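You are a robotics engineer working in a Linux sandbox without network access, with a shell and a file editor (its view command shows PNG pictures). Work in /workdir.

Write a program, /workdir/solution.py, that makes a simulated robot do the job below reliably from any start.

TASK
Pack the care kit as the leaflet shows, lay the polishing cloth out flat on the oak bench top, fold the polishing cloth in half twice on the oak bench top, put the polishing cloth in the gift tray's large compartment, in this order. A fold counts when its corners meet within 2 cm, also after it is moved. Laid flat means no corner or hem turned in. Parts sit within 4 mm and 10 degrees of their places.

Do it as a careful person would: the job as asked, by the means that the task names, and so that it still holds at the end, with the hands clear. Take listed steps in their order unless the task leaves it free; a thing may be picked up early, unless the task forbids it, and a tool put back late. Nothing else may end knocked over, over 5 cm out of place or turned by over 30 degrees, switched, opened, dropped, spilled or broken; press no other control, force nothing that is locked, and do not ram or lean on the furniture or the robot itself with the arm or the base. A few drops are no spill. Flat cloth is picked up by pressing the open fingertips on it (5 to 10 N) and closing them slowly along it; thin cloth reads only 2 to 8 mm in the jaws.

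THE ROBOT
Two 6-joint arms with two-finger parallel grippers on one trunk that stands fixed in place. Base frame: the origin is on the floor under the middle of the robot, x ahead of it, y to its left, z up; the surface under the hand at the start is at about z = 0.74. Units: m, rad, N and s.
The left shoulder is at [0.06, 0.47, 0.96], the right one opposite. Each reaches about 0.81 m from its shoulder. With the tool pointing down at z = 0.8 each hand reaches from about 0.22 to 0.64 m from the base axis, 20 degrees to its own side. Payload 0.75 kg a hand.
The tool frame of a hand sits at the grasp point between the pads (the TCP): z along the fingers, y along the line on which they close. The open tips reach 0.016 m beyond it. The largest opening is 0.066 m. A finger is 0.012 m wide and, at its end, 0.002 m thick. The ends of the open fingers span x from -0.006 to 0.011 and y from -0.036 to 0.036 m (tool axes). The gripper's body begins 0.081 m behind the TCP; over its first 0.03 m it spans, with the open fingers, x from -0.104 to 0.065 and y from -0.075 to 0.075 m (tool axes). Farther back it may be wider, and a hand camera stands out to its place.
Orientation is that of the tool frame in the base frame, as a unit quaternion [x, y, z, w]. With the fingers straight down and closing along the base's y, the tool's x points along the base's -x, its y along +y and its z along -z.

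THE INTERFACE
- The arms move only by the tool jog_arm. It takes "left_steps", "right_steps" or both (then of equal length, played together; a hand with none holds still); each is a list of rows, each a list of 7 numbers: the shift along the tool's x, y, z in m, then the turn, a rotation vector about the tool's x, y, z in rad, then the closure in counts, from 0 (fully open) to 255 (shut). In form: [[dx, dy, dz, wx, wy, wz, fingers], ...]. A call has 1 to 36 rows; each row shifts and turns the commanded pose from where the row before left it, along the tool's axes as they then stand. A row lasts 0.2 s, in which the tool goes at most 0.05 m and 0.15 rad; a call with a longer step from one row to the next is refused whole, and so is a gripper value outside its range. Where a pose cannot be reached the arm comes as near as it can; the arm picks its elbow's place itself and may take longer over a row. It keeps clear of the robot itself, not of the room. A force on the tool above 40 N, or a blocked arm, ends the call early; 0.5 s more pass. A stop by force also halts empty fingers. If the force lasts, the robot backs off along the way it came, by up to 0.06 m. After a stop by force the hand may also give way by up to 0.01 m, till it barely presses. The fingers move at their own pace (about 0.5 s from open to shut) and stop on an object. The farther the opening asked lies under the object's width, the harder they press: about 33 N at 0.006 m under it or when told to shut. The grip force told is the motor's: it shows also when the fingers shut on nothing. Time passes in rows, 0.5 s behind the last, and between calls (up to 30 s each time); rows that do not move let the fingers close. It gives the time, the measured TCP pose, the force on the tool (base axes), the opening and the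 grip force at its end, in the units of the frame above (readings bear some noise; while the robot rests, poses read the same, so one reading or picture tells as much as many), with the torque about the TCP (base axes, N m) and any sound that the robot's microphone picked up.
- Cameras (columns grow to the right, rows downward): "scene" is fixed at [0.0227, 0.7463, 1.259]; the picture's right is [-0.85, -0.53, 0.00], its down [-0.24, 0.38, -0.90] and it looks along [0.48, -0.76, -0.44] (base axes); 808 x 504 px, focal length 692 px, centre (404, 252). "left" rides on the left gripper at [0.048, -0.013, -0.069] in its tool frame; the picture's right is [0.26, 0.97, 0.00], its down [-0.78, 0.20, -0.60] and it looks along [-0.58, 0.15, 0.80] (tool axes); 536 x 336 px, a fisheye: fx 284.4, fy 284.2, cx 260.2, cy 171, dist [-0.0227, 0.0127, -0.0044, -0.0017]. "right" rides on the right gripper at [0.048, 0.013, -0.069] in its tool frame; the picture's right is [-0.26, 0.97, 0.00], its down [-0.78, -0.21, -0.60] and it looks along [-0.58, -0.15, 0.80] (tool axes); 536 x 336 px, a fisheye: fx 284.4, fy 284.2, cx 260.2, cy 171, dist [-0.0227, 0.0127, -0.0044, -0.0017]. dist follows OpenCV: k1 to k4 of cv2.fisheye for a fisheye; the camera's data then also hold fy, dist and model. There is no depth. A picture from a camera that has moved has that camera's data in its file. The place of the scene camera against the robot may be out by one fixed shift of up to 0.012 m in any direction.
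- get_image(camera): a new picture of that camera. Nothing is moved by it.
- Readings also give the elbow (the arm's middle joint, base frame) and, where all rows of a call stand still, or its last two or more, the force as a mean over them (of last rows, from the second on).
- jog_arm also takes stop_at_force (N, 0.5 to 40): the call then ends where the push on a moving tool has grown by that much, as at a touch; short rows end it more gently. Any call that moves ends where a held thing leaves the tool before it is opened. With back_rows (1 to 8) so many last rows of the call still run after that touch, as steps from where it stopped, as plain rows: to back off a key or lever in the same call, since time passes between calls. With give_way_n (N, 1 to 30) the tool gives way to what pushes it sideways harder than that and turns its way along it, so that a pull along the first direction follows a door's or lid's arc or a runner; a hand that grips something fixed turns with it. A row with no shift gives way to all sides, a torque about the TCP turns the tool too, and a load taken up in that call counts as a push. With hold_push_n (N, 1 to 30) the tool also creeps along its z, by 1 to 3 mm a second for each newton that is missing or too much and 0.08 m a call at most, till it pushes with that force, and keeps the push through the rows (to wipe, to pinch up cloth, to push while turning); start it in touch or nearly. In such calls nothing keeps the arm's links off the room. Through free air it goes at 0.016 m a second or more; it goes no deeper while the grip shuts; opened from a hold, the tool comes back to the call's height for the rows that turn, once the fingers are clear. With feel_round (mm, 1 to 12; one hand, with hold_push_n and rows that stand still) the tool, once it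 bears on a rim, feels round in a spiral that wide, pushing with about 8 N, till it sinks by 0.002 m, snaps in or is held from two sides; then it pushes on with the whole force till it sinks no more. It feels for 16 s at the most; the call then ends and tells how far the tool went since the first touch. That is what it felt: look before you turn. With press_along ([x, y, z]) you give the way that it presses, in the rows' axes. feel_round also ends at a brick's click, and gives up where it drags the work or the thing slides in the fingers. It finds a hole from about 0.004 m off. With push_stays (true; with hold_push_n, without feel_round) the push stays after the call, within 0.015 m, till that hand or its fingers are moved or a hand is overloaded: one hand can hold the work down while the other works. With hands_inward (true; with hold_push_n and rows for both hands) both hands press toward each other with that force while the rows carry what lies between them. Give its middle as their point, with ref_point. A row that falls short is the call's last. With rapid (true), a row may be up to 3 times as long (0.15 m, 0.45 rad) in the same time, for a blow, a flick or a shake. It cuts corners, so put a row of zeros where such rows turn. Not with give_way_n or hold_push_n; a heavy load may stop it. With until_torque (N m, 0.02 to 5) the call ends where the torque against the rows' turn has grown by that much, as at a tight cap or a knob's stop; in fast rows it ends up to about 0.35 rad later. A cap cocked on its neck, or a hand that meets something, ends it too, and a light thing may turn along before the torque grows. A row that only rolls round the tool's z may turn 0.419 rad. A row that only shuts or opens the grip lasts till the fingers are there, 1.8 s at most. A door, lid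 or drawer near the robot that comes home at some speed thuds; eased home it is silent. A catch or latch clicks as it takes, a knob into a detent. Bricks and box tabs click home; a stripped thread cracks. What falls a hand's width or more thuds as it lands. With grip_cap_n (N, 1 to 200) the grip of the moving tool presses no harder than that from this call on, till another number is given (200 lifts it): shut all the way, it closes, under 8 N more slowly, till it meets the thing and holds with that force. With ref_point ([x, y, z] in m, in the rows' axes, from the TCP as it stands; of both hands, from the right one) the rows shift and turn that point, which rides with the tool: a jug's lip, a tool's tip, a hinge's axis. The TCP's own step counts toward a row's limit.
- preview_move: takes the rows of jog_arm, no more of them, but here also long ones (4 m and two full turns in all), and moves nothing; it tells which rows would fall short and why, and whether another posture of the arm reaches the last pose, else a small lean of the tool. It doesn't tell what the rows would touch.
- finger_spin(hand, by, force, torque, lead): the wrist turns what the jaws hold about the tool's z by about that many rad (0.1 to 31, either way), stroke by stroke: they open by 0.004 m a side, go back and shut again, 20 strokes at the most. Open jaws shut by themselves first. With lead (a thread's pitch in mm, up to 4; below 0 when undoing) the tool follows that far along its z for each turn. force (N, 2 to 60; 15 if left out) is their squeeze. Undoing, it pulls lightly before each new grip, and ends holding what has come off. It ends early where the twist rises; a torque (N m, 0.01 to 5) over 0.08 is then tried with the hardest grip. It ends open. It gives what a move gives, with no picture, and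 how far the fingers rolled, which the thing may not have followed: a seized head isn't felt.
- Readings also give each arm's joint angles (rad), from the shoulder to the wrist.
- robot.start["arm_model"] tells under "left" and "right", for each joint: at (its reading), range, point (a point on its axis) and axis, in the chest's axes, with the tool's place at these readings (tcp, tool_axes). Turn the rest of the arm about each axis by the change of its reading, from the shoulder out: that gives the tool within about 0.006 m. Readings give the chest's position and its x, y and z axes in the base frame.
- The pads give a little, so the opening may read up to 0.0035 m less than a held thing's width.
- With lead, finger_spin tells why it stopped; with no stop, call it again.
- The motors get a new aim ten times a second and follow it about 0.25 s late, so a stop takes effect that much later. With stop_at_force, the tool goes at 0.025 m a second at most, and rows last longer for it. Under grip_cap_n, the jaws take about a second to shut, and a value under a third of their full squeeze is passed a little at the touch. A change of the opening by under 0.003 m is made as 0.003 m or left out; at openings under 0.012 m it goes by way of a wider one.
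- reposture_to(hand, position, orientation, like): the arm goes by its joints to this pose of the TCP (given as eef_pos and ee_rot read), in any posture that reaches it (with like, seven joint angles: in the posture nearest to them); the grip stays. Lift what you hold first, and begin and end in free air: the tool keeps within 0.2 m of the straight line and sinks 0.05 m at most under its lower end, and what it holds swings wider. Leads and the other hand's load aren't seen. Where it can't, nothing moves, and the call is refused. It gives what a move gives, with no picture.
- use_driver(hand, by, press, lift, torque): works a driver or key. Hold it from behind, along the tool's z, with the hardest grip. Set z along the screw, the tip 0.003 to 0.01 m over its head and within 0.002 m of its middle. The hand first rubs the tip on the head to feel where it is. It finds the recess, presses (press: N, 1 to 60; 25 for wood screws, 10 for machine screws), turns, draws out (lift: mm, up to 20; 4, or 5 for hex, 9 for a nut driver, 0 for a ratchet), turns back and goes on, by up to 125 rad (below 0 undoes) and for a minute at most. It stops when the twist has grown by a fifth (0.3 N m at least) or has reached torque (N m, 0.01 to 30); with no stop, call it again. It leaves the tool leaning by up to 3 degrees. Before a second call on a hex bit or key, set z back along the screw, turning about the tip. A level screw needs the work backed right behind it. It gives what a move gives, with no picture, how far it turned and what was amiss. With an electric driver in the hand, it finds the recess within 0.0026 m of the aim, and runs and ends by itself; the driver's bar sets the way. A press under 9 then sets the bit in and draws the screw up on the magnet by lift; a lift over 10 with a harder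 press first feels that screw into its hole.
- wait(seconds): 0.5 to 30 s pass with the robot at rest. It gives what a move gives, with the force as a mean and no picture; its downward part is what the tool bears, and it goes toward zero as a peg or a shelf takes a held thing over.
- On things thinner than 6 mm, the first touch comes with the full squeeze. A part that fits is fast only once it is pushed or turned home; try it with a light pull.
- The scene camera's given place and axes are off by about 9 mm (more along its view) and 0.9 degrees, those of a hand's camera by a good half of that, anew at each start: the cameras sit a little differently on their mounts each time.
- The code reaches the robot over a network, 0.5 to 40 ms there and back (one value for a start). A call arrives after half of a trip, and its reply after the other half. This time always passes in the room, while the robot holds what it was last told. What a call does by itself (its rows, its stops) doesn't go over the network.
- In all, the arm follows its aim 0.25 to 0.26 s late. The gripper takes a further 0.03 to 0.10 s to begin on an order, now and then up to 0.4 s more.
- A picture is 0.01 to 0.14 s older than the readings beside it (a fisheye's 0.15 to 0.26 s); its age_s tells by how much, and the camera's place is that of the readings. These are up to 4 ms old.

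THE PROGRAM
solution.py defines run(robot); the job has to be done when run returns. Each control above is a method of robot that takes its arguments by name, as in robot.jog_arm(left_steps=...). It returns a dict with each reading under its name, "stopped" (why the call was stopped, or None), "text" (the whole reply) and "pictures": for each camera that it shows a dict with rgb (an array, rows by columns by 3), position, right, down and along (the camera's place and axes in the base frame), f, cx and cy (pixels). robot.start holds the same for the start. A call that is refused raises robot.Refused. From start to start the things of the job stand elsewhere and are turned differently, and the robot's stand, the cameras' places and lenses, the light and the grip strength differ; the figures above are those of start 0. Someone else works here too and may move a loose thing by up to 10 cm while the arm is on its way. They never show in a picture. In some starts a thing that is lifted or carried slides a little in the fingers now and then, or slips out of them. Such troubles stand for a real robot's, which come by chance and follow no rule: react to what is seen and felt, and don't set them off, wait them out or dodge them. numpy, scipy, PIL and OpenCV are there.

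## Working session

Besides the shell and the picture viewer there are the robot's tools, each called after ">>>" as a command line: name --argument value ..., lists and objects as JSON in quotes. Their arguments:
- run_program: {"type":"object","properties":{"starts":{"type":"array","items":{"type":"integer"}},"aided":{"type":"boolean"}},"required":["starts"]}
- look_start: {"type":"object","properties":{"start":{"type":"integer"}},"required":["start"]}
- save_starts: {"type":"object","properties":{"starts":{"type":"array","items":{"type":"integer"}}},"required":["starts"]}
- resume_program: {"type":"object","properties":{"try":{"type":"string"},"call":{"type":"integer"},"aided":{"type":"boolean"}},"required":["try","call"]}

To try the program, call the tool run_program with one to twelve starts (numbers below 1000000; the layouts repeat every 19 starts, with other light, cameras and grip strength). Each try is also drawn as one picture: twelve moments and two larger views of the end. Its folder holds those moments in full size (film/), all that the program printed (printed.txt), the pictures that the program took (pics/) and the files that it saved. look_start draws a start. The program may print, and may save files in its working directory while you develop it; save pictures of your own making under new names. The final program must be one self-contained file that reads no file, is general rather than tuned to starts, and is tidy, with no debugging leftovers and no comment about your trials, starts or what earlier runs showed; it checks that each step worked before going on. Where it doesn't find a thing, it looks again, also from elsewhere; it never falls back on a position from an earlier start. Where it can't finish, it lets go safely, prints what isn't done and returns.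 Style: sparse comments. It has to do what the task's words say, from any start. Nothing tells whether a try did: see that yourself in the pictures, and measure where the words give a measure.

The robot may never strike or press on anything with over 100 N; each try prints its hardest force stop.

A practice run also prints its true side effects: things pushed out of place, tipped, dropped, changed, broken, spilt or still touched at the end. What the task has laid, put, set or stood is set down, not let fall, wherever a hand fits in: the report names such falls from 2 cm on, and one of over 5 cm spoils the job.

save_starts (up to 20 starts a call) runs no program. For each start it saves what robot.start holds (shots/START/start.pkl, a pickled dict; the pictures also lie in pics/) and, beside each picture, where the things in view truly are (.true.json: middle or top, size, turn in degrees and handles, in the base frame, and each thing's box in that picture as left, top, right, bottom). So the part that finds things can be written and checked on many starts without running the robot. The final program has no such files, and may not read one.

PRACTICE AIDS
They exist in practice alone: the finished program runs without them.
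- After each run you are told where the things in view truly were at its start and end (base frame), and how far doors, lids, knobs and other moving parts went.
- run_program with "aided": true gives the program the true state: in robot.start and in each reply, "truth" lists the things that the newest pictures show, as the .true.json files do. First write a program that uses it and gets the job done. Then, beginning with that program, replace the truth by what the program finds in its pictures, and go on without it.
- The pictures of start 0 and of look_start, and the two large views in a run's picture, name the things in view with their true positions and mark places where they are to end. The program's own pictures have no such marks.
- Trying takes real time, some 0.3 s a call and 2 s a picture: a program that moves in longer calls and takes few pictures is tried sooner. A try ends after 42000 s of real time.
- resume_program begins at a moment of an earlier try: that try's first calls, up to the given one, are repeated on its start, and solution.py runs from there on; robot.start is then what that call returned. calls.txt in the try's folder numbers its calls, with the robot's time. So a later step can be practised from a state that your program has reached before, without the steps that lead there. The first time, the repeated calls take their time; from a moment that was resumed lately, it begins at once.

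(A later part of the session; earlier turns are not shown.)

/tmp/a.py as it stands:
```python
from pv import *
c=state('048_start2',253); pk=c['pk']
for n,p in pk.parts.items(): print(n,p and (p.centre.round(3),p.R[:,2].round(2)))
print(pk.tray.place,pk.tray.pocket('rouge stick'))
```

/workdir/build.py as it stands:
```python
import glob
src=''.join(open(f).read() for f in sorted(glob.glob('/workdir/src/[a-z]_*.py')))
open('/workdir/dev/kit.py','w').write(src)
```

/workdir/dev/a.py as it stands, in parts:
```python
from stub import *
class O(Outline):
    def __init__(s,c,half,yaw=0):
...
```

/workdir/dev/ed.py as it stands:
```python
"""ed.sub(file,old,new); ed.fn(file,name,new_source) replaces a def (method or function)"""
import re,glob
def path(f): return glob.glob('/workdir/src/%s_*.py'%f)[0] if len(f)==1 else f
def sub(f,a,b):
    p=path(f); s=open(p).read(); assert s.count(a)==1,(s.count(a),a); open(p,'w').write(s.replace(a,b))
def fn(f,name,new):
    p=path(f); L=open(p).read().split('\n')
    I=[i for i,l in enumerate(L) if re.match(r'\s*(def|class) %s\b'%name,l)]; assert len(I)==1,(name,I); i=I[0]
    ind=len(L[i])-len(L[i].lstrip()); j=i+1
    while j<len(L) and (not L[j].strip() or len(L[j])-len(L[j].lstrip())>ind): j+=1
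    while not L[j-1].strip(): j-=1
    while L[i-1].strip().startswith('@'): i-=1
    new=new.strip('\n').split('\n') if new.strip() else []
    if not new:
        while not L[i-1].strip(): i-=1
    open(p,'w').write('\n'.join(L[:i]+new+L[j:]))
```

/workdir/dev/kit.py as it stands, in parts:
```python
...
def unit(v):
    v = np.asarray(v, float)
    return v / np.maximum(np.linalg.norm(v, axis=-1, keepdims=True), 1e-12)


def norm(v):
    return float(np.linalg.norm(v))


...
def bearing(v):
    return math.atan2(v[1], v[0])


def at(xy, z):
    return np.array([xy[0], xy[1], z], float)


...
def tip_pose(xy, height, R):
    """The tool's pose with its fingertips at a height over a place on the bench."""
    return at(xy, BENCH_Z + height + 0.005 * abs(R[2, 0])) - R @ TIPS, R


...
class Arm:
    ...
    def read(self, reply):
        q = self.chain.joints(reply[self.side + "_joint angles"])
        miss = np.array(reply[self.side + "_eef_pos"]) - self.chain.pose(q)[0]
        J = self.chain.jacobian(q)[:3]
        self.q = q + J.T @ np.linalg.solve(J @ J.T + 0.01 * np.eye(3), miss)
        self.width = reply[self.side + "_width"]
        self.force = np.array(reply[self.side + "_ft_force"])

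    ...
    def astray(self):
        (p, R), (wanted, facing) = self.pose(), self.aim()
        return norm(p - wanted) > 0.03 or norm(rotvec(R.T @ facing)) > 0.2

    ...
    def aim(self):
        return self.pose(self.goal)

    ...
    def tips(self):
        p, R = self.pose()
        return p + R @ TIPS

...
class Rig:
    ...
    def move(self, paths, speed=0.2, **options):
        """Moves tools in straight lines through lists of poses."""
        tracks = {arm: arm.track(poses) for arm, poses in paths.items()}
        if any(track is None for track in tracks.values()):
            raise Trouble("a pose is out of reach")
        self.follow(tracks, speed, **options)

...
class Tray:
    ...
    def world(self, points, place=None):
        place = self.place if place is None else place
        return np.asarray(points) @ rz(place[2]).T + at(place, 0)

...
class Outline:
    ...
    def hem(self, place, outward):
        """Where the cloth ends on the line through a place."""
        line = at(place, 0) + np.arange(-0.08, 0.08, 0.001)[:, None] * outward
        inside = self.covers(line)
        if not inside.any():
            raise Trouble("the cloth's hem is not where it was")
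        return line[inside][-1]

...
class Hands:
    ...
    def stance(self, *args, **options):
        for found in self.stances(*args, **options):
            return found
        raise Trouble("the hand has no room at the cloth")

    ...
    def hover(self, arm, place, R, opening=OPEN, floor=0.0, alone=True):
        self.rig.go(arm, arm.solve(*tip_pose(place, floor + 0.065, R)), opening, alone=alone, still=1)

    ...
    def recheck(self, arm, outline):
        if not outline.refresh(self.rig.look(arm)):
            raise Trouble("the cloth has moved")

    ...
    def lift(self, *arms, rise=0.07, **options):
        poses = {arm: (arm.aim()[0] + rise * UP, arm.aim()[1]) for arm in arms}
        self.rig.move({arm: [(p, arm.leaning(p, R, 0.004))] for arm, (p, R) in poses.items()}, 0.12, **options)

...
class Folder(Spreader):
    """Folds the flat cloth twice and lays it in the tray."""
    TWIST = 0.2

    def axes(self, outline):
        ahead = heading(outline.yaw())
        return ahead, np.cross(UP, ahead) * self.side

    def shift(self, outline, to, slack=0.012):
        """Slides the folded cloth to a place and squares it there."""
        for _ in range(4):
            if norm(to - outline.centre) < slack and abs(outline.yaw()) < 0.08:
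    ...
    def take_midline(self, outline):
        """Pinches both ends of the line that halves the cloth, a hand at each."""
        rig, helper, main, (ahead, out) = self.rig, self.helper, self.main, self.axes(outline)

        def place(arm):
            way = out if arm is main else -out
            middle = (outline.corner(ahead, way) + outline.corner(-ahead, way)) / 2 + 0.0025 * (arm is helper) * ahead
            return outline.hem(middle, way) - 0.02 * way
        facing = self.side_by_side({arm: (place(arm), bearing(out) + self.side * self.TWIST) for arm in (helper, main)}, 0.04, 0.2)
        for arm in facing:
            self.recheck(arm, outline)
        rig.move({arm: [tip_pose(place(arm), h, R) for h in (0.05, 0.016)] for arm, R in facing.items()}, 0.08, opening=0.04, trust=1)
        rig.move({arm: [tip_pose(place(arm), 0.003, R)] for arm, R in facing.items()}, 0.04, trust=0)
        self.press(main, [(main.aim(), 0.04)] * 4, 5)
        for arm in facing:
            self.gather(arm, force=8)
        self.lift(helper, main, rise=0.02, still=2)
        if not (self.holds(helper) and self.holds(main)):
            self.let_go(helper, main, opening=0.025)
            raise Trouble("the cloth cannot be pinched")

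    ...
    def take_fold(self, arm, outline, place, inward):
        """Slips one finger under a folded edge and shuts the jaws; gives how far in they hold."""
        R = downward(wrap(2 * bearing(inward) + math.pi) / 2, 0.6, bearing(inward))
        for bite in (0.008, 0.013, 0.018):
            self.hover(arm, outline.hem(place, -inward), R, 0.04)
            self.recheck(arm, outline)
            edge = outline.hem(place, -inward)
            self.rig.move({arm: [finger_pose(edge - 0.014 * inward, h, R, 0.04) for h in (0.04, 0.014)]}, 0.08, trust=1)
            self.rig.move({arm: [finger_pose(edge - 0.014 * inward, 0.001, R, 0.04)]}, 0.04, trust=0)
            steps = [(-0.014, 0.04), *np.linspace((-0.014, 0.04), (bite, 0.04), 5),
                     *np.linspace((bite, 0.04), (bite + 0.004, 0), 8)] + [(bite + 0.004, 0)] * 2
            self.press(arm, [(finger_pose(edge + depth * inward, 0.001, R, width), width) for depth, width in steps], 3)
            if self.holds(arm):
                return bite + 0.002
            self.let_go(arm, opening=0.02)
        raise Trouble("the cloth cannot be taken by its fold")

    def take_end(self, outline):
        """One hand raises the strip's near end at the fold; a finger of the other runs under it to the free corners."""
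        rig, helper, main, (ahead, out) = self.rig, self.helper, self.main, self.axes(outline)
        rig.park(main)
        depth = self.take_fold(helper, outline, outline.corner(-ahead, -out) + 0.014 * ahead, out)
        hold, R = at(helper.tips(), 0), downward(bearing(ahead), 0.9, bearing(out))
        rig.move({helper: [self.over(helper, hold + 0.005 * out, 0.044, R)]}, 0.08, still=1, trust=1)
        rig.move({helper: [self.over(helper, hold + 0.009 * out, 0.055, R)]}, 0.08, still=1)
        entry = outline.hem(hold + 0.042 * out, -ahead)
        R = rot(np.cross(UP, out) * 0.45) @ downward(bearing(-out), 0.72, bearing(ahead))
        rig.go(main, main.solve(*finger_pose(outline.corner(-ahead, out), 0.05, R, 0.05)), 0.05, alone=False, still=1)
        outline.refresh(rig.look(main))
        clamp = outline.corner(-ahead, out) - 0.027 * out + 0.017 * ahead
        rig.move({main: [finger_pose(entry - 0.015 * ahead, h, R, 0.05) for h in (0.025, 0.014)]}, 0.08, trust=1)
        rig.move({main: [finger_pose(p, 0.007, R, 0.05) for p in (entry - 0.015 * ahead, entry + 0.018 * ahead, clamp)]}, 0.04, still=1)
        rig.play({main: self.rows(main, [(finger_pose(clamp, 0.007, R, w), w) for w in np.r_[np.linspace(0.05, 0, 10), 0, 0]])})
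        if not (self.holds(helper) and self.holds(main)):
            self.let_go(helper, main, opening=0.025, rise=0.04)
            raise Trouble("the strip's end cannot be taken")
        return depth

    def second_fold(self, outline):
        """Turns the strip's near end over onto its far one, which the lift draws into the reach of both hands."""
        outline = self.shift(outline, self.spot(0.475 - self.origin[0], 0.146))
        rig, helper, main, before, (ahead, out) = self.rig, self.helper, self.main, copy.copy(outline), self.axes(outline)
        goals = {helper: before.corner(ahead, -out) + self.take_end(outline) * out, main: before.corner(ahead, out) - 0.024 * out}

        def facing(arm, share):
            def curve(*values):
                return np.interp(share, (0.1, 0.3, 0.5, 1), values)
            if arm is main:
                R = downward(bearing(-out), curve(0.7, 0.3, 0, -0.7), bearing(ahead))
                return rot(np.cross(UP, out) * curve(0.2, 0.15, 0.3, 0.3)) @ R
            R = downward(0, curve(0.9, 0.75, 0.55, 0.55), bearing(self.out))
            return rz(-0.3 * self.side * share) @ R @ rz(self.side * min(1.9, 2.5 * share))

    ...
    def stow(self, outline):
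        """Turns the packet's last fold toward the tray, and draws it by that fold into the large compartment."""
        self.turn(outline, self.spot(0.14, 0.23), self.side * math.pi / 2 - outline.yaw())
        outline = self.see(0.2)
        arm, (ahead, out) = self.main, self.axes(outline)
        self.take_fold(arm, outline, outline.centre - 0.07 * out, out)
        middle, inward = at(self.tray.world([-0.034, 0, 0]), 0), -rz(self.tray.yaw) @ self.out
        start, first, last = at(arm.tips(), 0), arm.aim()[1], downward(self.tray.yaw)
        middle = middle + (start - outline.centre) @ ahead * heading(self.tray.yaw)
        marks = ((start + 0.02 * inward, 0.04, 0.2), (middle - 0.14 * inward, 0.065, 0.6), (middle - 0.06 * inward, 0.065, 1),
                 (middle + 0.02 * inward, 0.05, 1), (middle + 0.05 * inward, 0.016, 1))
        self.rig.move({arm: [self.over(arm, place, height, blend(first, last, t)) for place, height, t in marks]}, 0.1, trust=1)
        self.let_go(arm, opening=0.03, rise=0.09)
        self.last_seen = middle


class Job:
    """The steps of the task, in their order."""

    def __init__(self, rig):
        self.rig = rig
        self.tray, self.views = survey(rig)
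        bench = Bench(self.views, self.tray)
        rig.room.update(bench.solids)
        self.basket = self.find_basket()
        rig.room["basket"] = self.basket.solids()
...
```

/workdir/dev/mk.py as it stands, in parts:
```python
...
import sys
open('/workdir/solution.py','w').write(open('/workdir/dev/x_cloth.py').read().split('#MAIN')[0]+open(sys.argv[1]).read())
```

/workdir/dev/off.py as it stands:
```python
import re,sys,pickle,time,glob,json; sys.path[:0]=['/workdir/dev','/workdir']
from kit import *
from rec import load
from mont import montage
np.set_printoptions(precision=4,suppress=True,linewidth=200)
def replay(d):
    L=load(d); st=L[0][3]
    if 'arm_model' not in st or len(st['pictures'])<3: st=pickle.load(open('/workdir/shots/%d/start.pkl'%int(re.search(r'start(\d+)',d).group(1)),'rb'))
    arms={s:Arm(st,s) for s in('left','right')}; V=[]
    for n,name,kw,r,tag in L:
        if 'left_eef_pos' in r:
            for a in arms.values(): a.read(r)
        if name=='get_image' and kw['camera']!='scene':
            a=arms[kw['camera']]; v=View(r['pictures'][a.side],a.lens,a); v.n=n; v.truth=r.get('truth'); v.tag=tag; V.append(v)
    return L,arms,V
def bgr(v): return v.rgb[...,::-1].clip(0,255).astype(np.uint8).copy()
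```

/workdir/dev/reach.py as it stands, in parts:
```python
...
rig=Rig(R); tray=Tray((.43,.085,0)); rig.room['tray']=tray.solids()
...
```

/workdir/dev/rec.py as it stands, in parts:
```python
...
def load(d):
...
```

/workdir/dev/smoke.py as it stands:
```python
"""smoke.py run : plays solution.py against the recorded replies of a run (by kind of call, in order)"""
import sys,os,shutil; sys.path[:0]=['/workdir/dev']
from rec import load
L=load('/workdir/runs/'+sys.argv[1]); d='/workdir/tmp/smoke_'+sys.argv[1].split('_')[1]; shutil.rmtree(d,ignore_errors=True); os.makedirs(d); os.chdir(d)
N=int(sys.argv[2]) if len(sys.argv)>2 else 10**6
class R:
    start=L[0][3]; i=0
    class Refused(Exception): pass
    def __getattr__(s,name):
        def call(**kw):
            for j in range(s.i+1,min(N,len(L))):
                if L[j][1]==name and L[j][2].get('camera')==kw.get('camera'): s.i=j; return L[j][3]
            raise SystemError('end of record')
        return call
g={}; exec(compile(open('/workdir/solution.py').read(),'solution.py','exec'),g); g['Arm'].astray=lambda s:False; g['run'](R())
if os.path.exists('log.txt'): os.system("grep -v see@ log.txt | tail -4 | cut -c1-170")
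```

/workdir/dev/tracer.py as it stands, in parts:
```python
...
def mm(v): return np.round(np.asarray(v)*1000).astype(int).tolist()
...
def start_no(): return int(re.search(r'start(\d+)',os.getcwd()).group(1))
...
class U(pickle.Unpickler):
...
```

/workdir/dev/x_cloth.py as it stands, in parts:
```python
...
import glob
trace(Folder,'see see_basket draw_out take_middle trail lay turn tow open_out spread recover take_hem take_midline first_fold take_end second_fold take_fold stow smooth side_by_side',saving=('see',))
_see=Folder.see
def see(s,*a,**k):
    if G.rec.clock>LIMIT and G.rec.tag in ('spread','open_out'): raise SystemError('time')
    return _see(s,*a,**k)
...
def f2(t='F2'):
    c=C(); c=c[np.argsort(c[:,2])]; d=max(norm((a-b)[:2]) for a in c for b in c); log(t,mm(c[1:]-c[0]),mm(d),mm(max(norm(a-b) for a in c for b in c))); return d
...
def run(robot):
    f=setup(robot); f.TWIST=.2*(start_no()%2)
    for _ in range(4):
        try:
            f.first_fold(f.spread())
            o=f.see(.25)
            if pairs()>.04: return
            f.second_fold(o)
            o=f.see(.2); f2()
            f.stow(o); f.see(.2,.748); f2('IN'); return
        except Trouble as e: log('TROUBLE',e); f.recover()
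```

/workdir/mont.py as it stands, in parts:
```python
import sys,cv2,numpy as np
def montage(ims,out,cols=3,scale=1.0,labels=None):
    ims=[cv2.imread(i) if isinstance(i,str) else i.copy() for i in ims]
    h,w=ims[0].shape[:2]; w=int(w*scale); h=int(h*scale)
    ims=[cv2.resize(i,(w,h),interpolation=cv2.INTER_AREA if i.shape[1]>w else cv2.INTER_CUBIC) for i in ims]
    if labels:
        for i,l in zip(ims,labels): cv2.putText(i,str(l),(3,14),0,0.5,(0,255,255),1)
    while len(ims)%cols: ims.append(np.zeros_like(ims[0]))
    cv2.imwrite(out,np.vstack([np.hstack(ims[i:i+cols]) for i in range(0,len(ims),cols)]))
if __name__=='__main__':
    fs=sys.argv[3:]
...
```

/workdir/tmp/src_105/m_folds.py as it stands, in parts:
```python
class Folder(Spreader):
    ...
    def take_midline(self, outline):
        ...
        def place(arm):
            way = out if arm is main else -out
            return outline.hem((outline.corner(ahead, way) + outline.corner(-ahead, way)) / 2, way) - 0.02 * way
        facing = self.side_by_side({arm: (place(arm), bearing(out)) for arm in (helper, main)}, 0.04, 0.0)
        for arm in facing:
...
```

View /workdir/tmp/m.png

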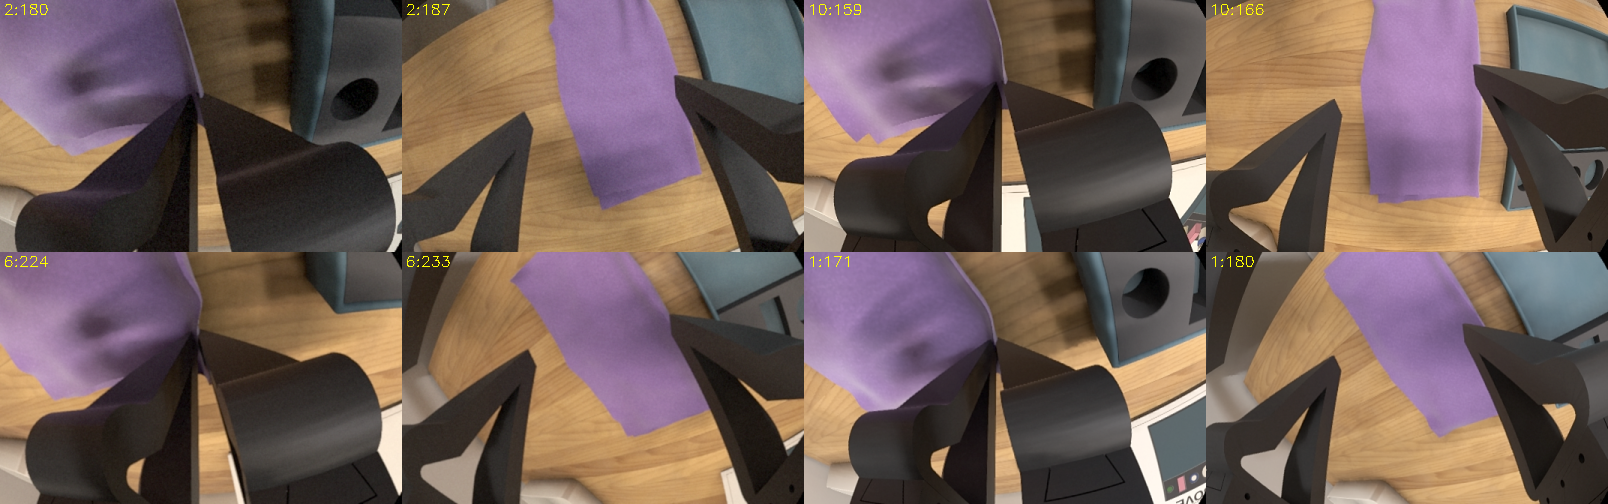

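```bash
cd /workdir/dev; cat > q.py <<'EOF'
"""q.py RUN_START first last: tips, force, width per call"""
from off import *
import tracer
from tracer import mm
r,s=sys.argv[1].split('_'); d='/workdir/runs/%s_start%s'%(r,s); a,b=map(int,sys.argv[2:4])
f=tracer.U(open(sorted(glob.glob(d+'/state*.pkl'),key=len)[-1],'rb')).load()[0]['f']
for k,name,kw,rep,tag in load(d):
    if a<=k<=b and name!='get_image':
        for x in f.rig.arms:
            x.read(rep)
            if x.side+'_steps' in kw: print(k,tag,x.side,len(kw[x.side+'_steps']),mm(x.tips()-[0,0,.74]),x.force,'%.1f'%(x.width*1000),x.q.round(2),rep['stopped'] or '',kw.get('hold_push_n',''))
EOF
python3 q.py 106_3 166 173; python3 q.py 106_5 176 182; python3 q.py 106_9 168 177; python3 q.py 106_10 180 183
```

```text
166 take_end right 12 [325, -419, 278] [9.8 2.7 4.3] 66.0 [ 0.15 -0.28  1.96  0.07  1.43  0.18]  
167 take_fold left 19 [343, -97, 58] [-10.9  16.5   4.2] 40.0 [-1.03  0.87  1.17 -0.42  0.67 -0.66]  
169 take_fold left 5 [344, -106, 21] [-8.6 17.6  4.7] 40.0 [-1.03  0.96  1.13 -0.46  0.61 -0.62]  
170 take_fold left 2 [344, -109, 19] [-11.1  18.8   9.9] 40.0 [-1.03  0.97  1.12 -0.48  0.61 -0.61]  
171 take_fold left 16 [348, -128, 10] [-0.7 -2.   7.2] 8.6 [-1.04  1.04  1.03 -0.49  0.59 -0.59]  3
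172 take_end left 8 [346, -123, 13] [  9.7 -16.4  -9.5] 8.4 [-1.    1.    1.23 -1.17  0.48  0.06]  
173 recover left 3 [347, -124, 19] [  7.6 -13.3  -7.2] 29.3 [-1.    0.99  1.24 -1.18  0.48  0.06]  
176 take_fold left 19 [344, -95, 59] [-8.3 14.9  3.6] 40.1 [-1.    0.85  1.2  -0.47  0.66 -0.66]  
178 take_fold left 5 [346, -110, 23] [-8.7 14.5  5.8] 40.1 [-1.02  0.97  1.11 -0.49  0.63 -0.65]  
179 take_fold left 2 [346, -112, 18] [-8.5 14.   9.6] 40.2 [-1.02  0.98  1.11 -0.52  0.61 -0.61]  
180 take_fold left 16 [348, -132, 10] [ 3.1 -6.7  5.9] 2.8 [-1.03  1.05  1.02 -0.53  0.6  -0.62]  3
181 take_end left 8 [345, -127, 13] [  7.6 -14.1  -6.4] 2.6 [-0.99  1.    1.22 -1.19  0.48  0.03]  
182 recover left 3 [347, -128, 20] [  7.3 -13.8  -7.5] 29.9 [-0.98  0.99  1.22 -1.2   0.49  0.03]  
168 take_end right 12 [324, -419, 277] [10.7  2.9  4.4] 65.8 [ 0.19 -0.28  1.96 -0.02  1.44  0.19]  
169 take_fold left 18 [348, -84, 57] [-8.2 12.9  4.6] 40.6 [-0.98  0.84  1.22 -0.56  0.64 -0.58]  
171 take_fold left 5 [349, -95, 22] [-8.6 14.4  5.3] 40.6 [-0.99  0.94  1.16 -0.58  0.6  -0.57]  
172 take_fold left 2 [349, -97, 17] [-8.  12.3  8.2] 40.6 [-0.99  0.95  1.16 -0.61  0.58 -0.54]  
173 take_fold left 16 [355, -113, 7] [ 1.4 -2.5  3.7] 2.2 [-1.    1.01  1.08 -0.64  0.56 -0.51]  3
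174 take_end left 8 [350, -111, 17] [  9.4 -13.9 -10.6] 2.2 [-0.96  0.97  1.27 -1.3   0.48  0.12]  
175 take_end left 2 [354, -120, 55] [-0.9  0.6 -7.7] 2.2 [-0.96  0.91  1.26 -1.27  0.5   0.08]  
176 take_end right 24 [356, -249, 66] [3.2 2.2 3.3] 49.8 [ 0.81  0.24  2.59 -2.65  0.53  1.98]  
180 take_end right 12 [323, -421, 279] [10.1  2.5  4.3] 66.0 [ 0.21 -0.29  1.97 -0.06  1.43  0.18]  
181 take_fold left 18 [339, -92, 60] [-8.5 14.4  3.6] 39.6 [-1.02  0.83  1.24 -0.48  0.66 -0.67]  
183 see left 17 [324, 418, 273] [11.1 -3.4  3. ] 39.6 [-0.19 -0.28  1.98  0.03  1.47 -0.18]  
```

```bash
cd /workdir/dev; python3 - <<'EOF'
from ed import *
sub('c','norm(p - wanted) > 0.03 or','norm(p - wanted) > 0.045 or')
sub('m','''    TWIST = 0.2
''','''    TWIST, SPAN, BACK = 0.2, 0.04, -0.7
''')
sub('m','''            middle = (outline.corner(ahead, way) + outline.corner(-ahead, way)) / 2 + 0.0025 * (arm is helper) * ahead
            return outline.hem(middle, way) - 0.02 * way
''','''            return outline.hem((outline.corner(ahead, way) + outline.corner(-ahead, way)) / 2, way) - 0.02 * way
''')
sub('m','for arm in (helper, main)}, 0.04, 0.2)','for arm in (helper, main)}, self.SPAN, 0.2)')
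sub('m','0.08, opening=0.04, trust=1)','0.08, opening=self.SPAN, trust=1)')
sub('m','[(main.aim(), 0.04)] * 4','[(main.aim(), self.SPAN)] * 4')
sub('m','curve(0.7, 0.3, 0, -0.7)','curve(0.7, 0.3, 0, self.BACK)')
sub('m','before.corner(ahead, out) - 0.024 * out','before.corner(ahead, out) - 0.021 * out')
sub('m','''            self.hover(arm, outline.hem(place, -inward), R, 0.04)
            self.recheck(arm, outline)
            edge = outline.hem(place, -inward)
''','''            self.hover(arm, outline.hem(place(), -inward), R, 0.04)
            self.recheck(arm, outline)
            edge = outline.hem(place(), -inward)
''')
sub('m','outline, outline.corner(-ahead, -out) + 0.014 * ahead, out)','outline, lambda: outline.corner(-ahead, -out) + 0.014 * ahead, out)')
sub('m','outline, outline.centre - 0.07 * out, out)','outline, lambda: outline.centre - 0.07 * out, out)')
sub('m','''        self.last_seen = middle
''','''        self.last_seen = middle

    def pat(self, outline):
        """Pats down the loose corners of the packet in the tray."""
        arm, (ahead, out) = self.main, self.axes(outline)
        corner, way = outline.corner(-ahead, out), unit(out - ahead)
        R = self.stance(arm, [corner - 0.016 * way], [bearing(way) + k * math.pi for k in (1, 0)], 0.006, 0.4, 0.008)
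        self.hover(arm, corner - 0.026 * way, R, 0.006)
        self.rig.move({arm: [tip_pose(corner - 0.026 * way, 0.04, R)]}, 0.08, trust=1, still=1)
        self.rig.move({arm: [tip_pose(corner - inset * way, h, R) for inset, h in ((0.018, 0.022), (0.016, 0.008))]}, 0.04, trust=0, still=10)
        self.lift(arm)
''')
sub('/workdir/dev/x_cloth.py',"f.TWIST=.2*(start_no()%2)","f.TWIST,f.SPAN=((.14,.056),(.2,.04))[start_no()%2]; f.BACK=(-.7,-.9)[start_no()//2%2]")
sub('/workdir/dev/x_cloth.py',"f.see(.2,.748); f2('IN'); return","o=f.see(.2,.748); f2('IN'); f.pat(o); f.see(.2,.748); f2('IN'); return")
sub('/workdir/dev/x_cloth.py',"smooth side_by_side","smooth pat")
sub('/workdir/dev/a.py',"    T={};","    f.BACK=float(os.environ.get('B',-.9)); f.TWIST,f.SPAN=.14,.056\n    T={'pat':lambda:f.pat(O(at(tray.world([-.03,0,0]),0),(.066,.072)))};")
sub('/workdir/dev/a.py',"from stub import *","from stub import *\nimport os")
EOF
python3 ../build.py; python3 a.py 'f|pat';  B=-1.0 python3 a.py 'f2'
```

```text
5 pat the hand has no room at the cloth  [('pat', 2289), ('stance', 1729)]
5 f2(0, 0, 0) a pose is out of reach ('right', 1, [450, -227, 784], 'from', array([ 0.35,  1.17,  0.86,  0.57,  1.91, -1.45]), 'to', None) [('second_fold', 2265), ('move', 590)]
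5 f2(0.09, 0, 0) a pose is out of reach ('right', 0, [440, -230, 776], 'from', array([ 0.37,  1.16,  0.88,  0.53,  1.92, -1.51]), 'to', None) [('second_fold', 2265), ('move', 590)]
5 f2(0, 0.011, 0) a pose is out of reach ('right', 1, [450, -227, 784], 'from', array([ 0.35,  1.17,  0.86,  0.57,  1.91, -1.45]), 'to', None) [('second_fold', 2265), ('move', 590)]
5 f2(0, -0.011, 0) a pose is out of reach ('right', 1, [450, -227, 784], 'from', array([ 0.35,  1.17,  0.86,  0.57,  1.91, -1.45]), 'to', None) [('second_fold', 2265), ('move', 590)]
5 f2(0, 0, -0.011) a pose is out of reach ('right', 1, [450, -217, 784], 'from', array([ 0.37,  1.19,  0.82,  0.59,  1.92, -1.43]), 'to', None) [('second_fold', 2265), ('move', 590)]
14 pat the hand has no room at the cloth  [('pat', 2289), ('stance', 1729)]
14 f2(0.09, 0, 0) a pose is out of reach ('right', 1, [441, -224, 784], 'from', array([ 0.37,  1.16,  0.87,  0.53,  1.95, -1.37]), 'to', None) [('second_fold', 2265), ('move', 590)]
5 f2(0, 0, 0) a pose is out of reach ('right', 0, [434, -227, 775], 'from', array([ 0.36,  1.17,  0.91,  0.58,  1.91, -1.5 ]), 'to', None) [('second_fold', 2265), ('move', 590)]
5 f2(0.09, 0, 0) a pose is out of reach ('right', 0, [440, -231, 776], 'from', array([ 0.36,  1.16,  0.89,  0.53,  1.91, -1.58]), 'to', None) [('second_fold', 2265), ('move', 590)]
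5 f2(-0.09, 0, 0) a pose is out of reach ('right', 0, [434, -224, 775], 'from', array([ 0.35,  1.16,  0.93,  0.63,  1.89, -1.45]), 'to', None) [('second_fold', 2265), ('move', 590)]
5 f2(0, 0.011, 0) a pose is out of reach ('right', 0, [434, -227, 775], 'from', array([ 0.36,  1.17,  0.91,  0.58,  1.91, -1.5 ]), 'to', None) [('second_fold', 2265), ('move', 590)]
5 f2(0, -0.011, 0) a pose is out of reach ('right', 0, [434, -227, 775], 'from', array([ 0.36,  1.17,  0.91,  0.58,  1.91, -1.5 ]), 'to', None) [('second_fold', 2265), ('move', 590)]
5 f2(0, 0, 0.011) a pose is out of reach ('right', 0, [434, -239, 775], 'from', array([ 0.34,  1.16,  0.92,  0.57,  1.93, -1.51]), 'to', None) [('second_fold', 2265), ('move', 590)]
5 f2(0, 0, -0.011) a pose is out of reach ('right', 0, [434, -217, 776], 'from', array([ 0.37,  1.17,  0.9 ,  0.6 ,  1.9 , -1.5 ]), 'to', None) [('second_fold', 2265), ('move', 590)]
14 f2(0, 0, 0) a pose is out of reach ('right', 0, [419, -221, 775], 'from', array([ 0.37,  1.16,  0.94,  0.59,  1.95, -1.34]), 'to', None) [('second_fold', 2265), ('move', 590)]
14 f2(0.09, 0, 0) a pose is out of reach ('right', 0, [425, -225, 776], 'from', array([ 0.37,  1.15,  0.92,  0.54,  1.95, -1.42]), 'to', None) [('second_fold', 2265), ('move', 590)]
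14 f2(0, 0.011, 0) a pose is out of reach ('right', 0, [419, -221, 775], 'from', array([ 0.37,  1.16,  0.94,  0.59,  1.95, -1.34]), 'to', None) [('second_fold', 2265), ('move', 590)]
14 f2(0, -0.011, 0) a pose is out of reach ('right', 0, [419, -221, 775], 'from', array([ 0.37,  1.16,  0.94,  0.59,  1.95, -1.34]), 'to', None) [('second_fold', 2265), ('move', 590)]
14 f2(0, 0, 0.011) a pose is out of reach ('right', 1, [436, -231, 783], 'from', array([ 0.34,  1.19,  0.86,  0.58,  2.01, -1.33]), 'to', None) [('second_fold', 2265), ('move', 590)]
14 f2(0, 0, -0.011) a pose is out of reach ('right', 0, [419, -209, 775], 'from', array([ 0.39,  1.16,  0.93,  0.61,  1.94, -1.33]), 'to', None) [('second_fold', 2265), ('move', 590)]
```

```bash
cd /workdir/dev; python3 - <<'EOF'
from ed import *
sub('m','TWIST, SPAN, BACK = 0.2, 0.04, -0.7','TWIST, SPAN = 0.2, 0.04')
sub('m','self.BACK','-0.7')
sub('m','0.006, 0.4, 0.008)','0.006, 0.4, 0.014)')
sub('/workdir/dev/x_cloth.py',"; f.BACK=(-.7,-.9)[start_no()//2%2]","")
EOF
python3 ../build.py; python3 a.py 'f|pat'; cp x_cloth.py ../solution.py; python3 smoke.py 106_start11 2>&1 | tail -3
```

```text
5 pat {'tray': 3}
14 pat {'tray': 3}
 206  415  IN [[7, -3, 2], [10, 0, 13], [11, -3, 16]] 11 20
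 207  415  pat@206 RAISED SystemError('end of record')
 207  415  EXC SystemError('end of record') [('run', 52), ('pat', 2290), ('hover', 1748), ('go', 675), ('follow', 68), ('follow', 584), ('play', 23), ('play', 552), ('cal
```

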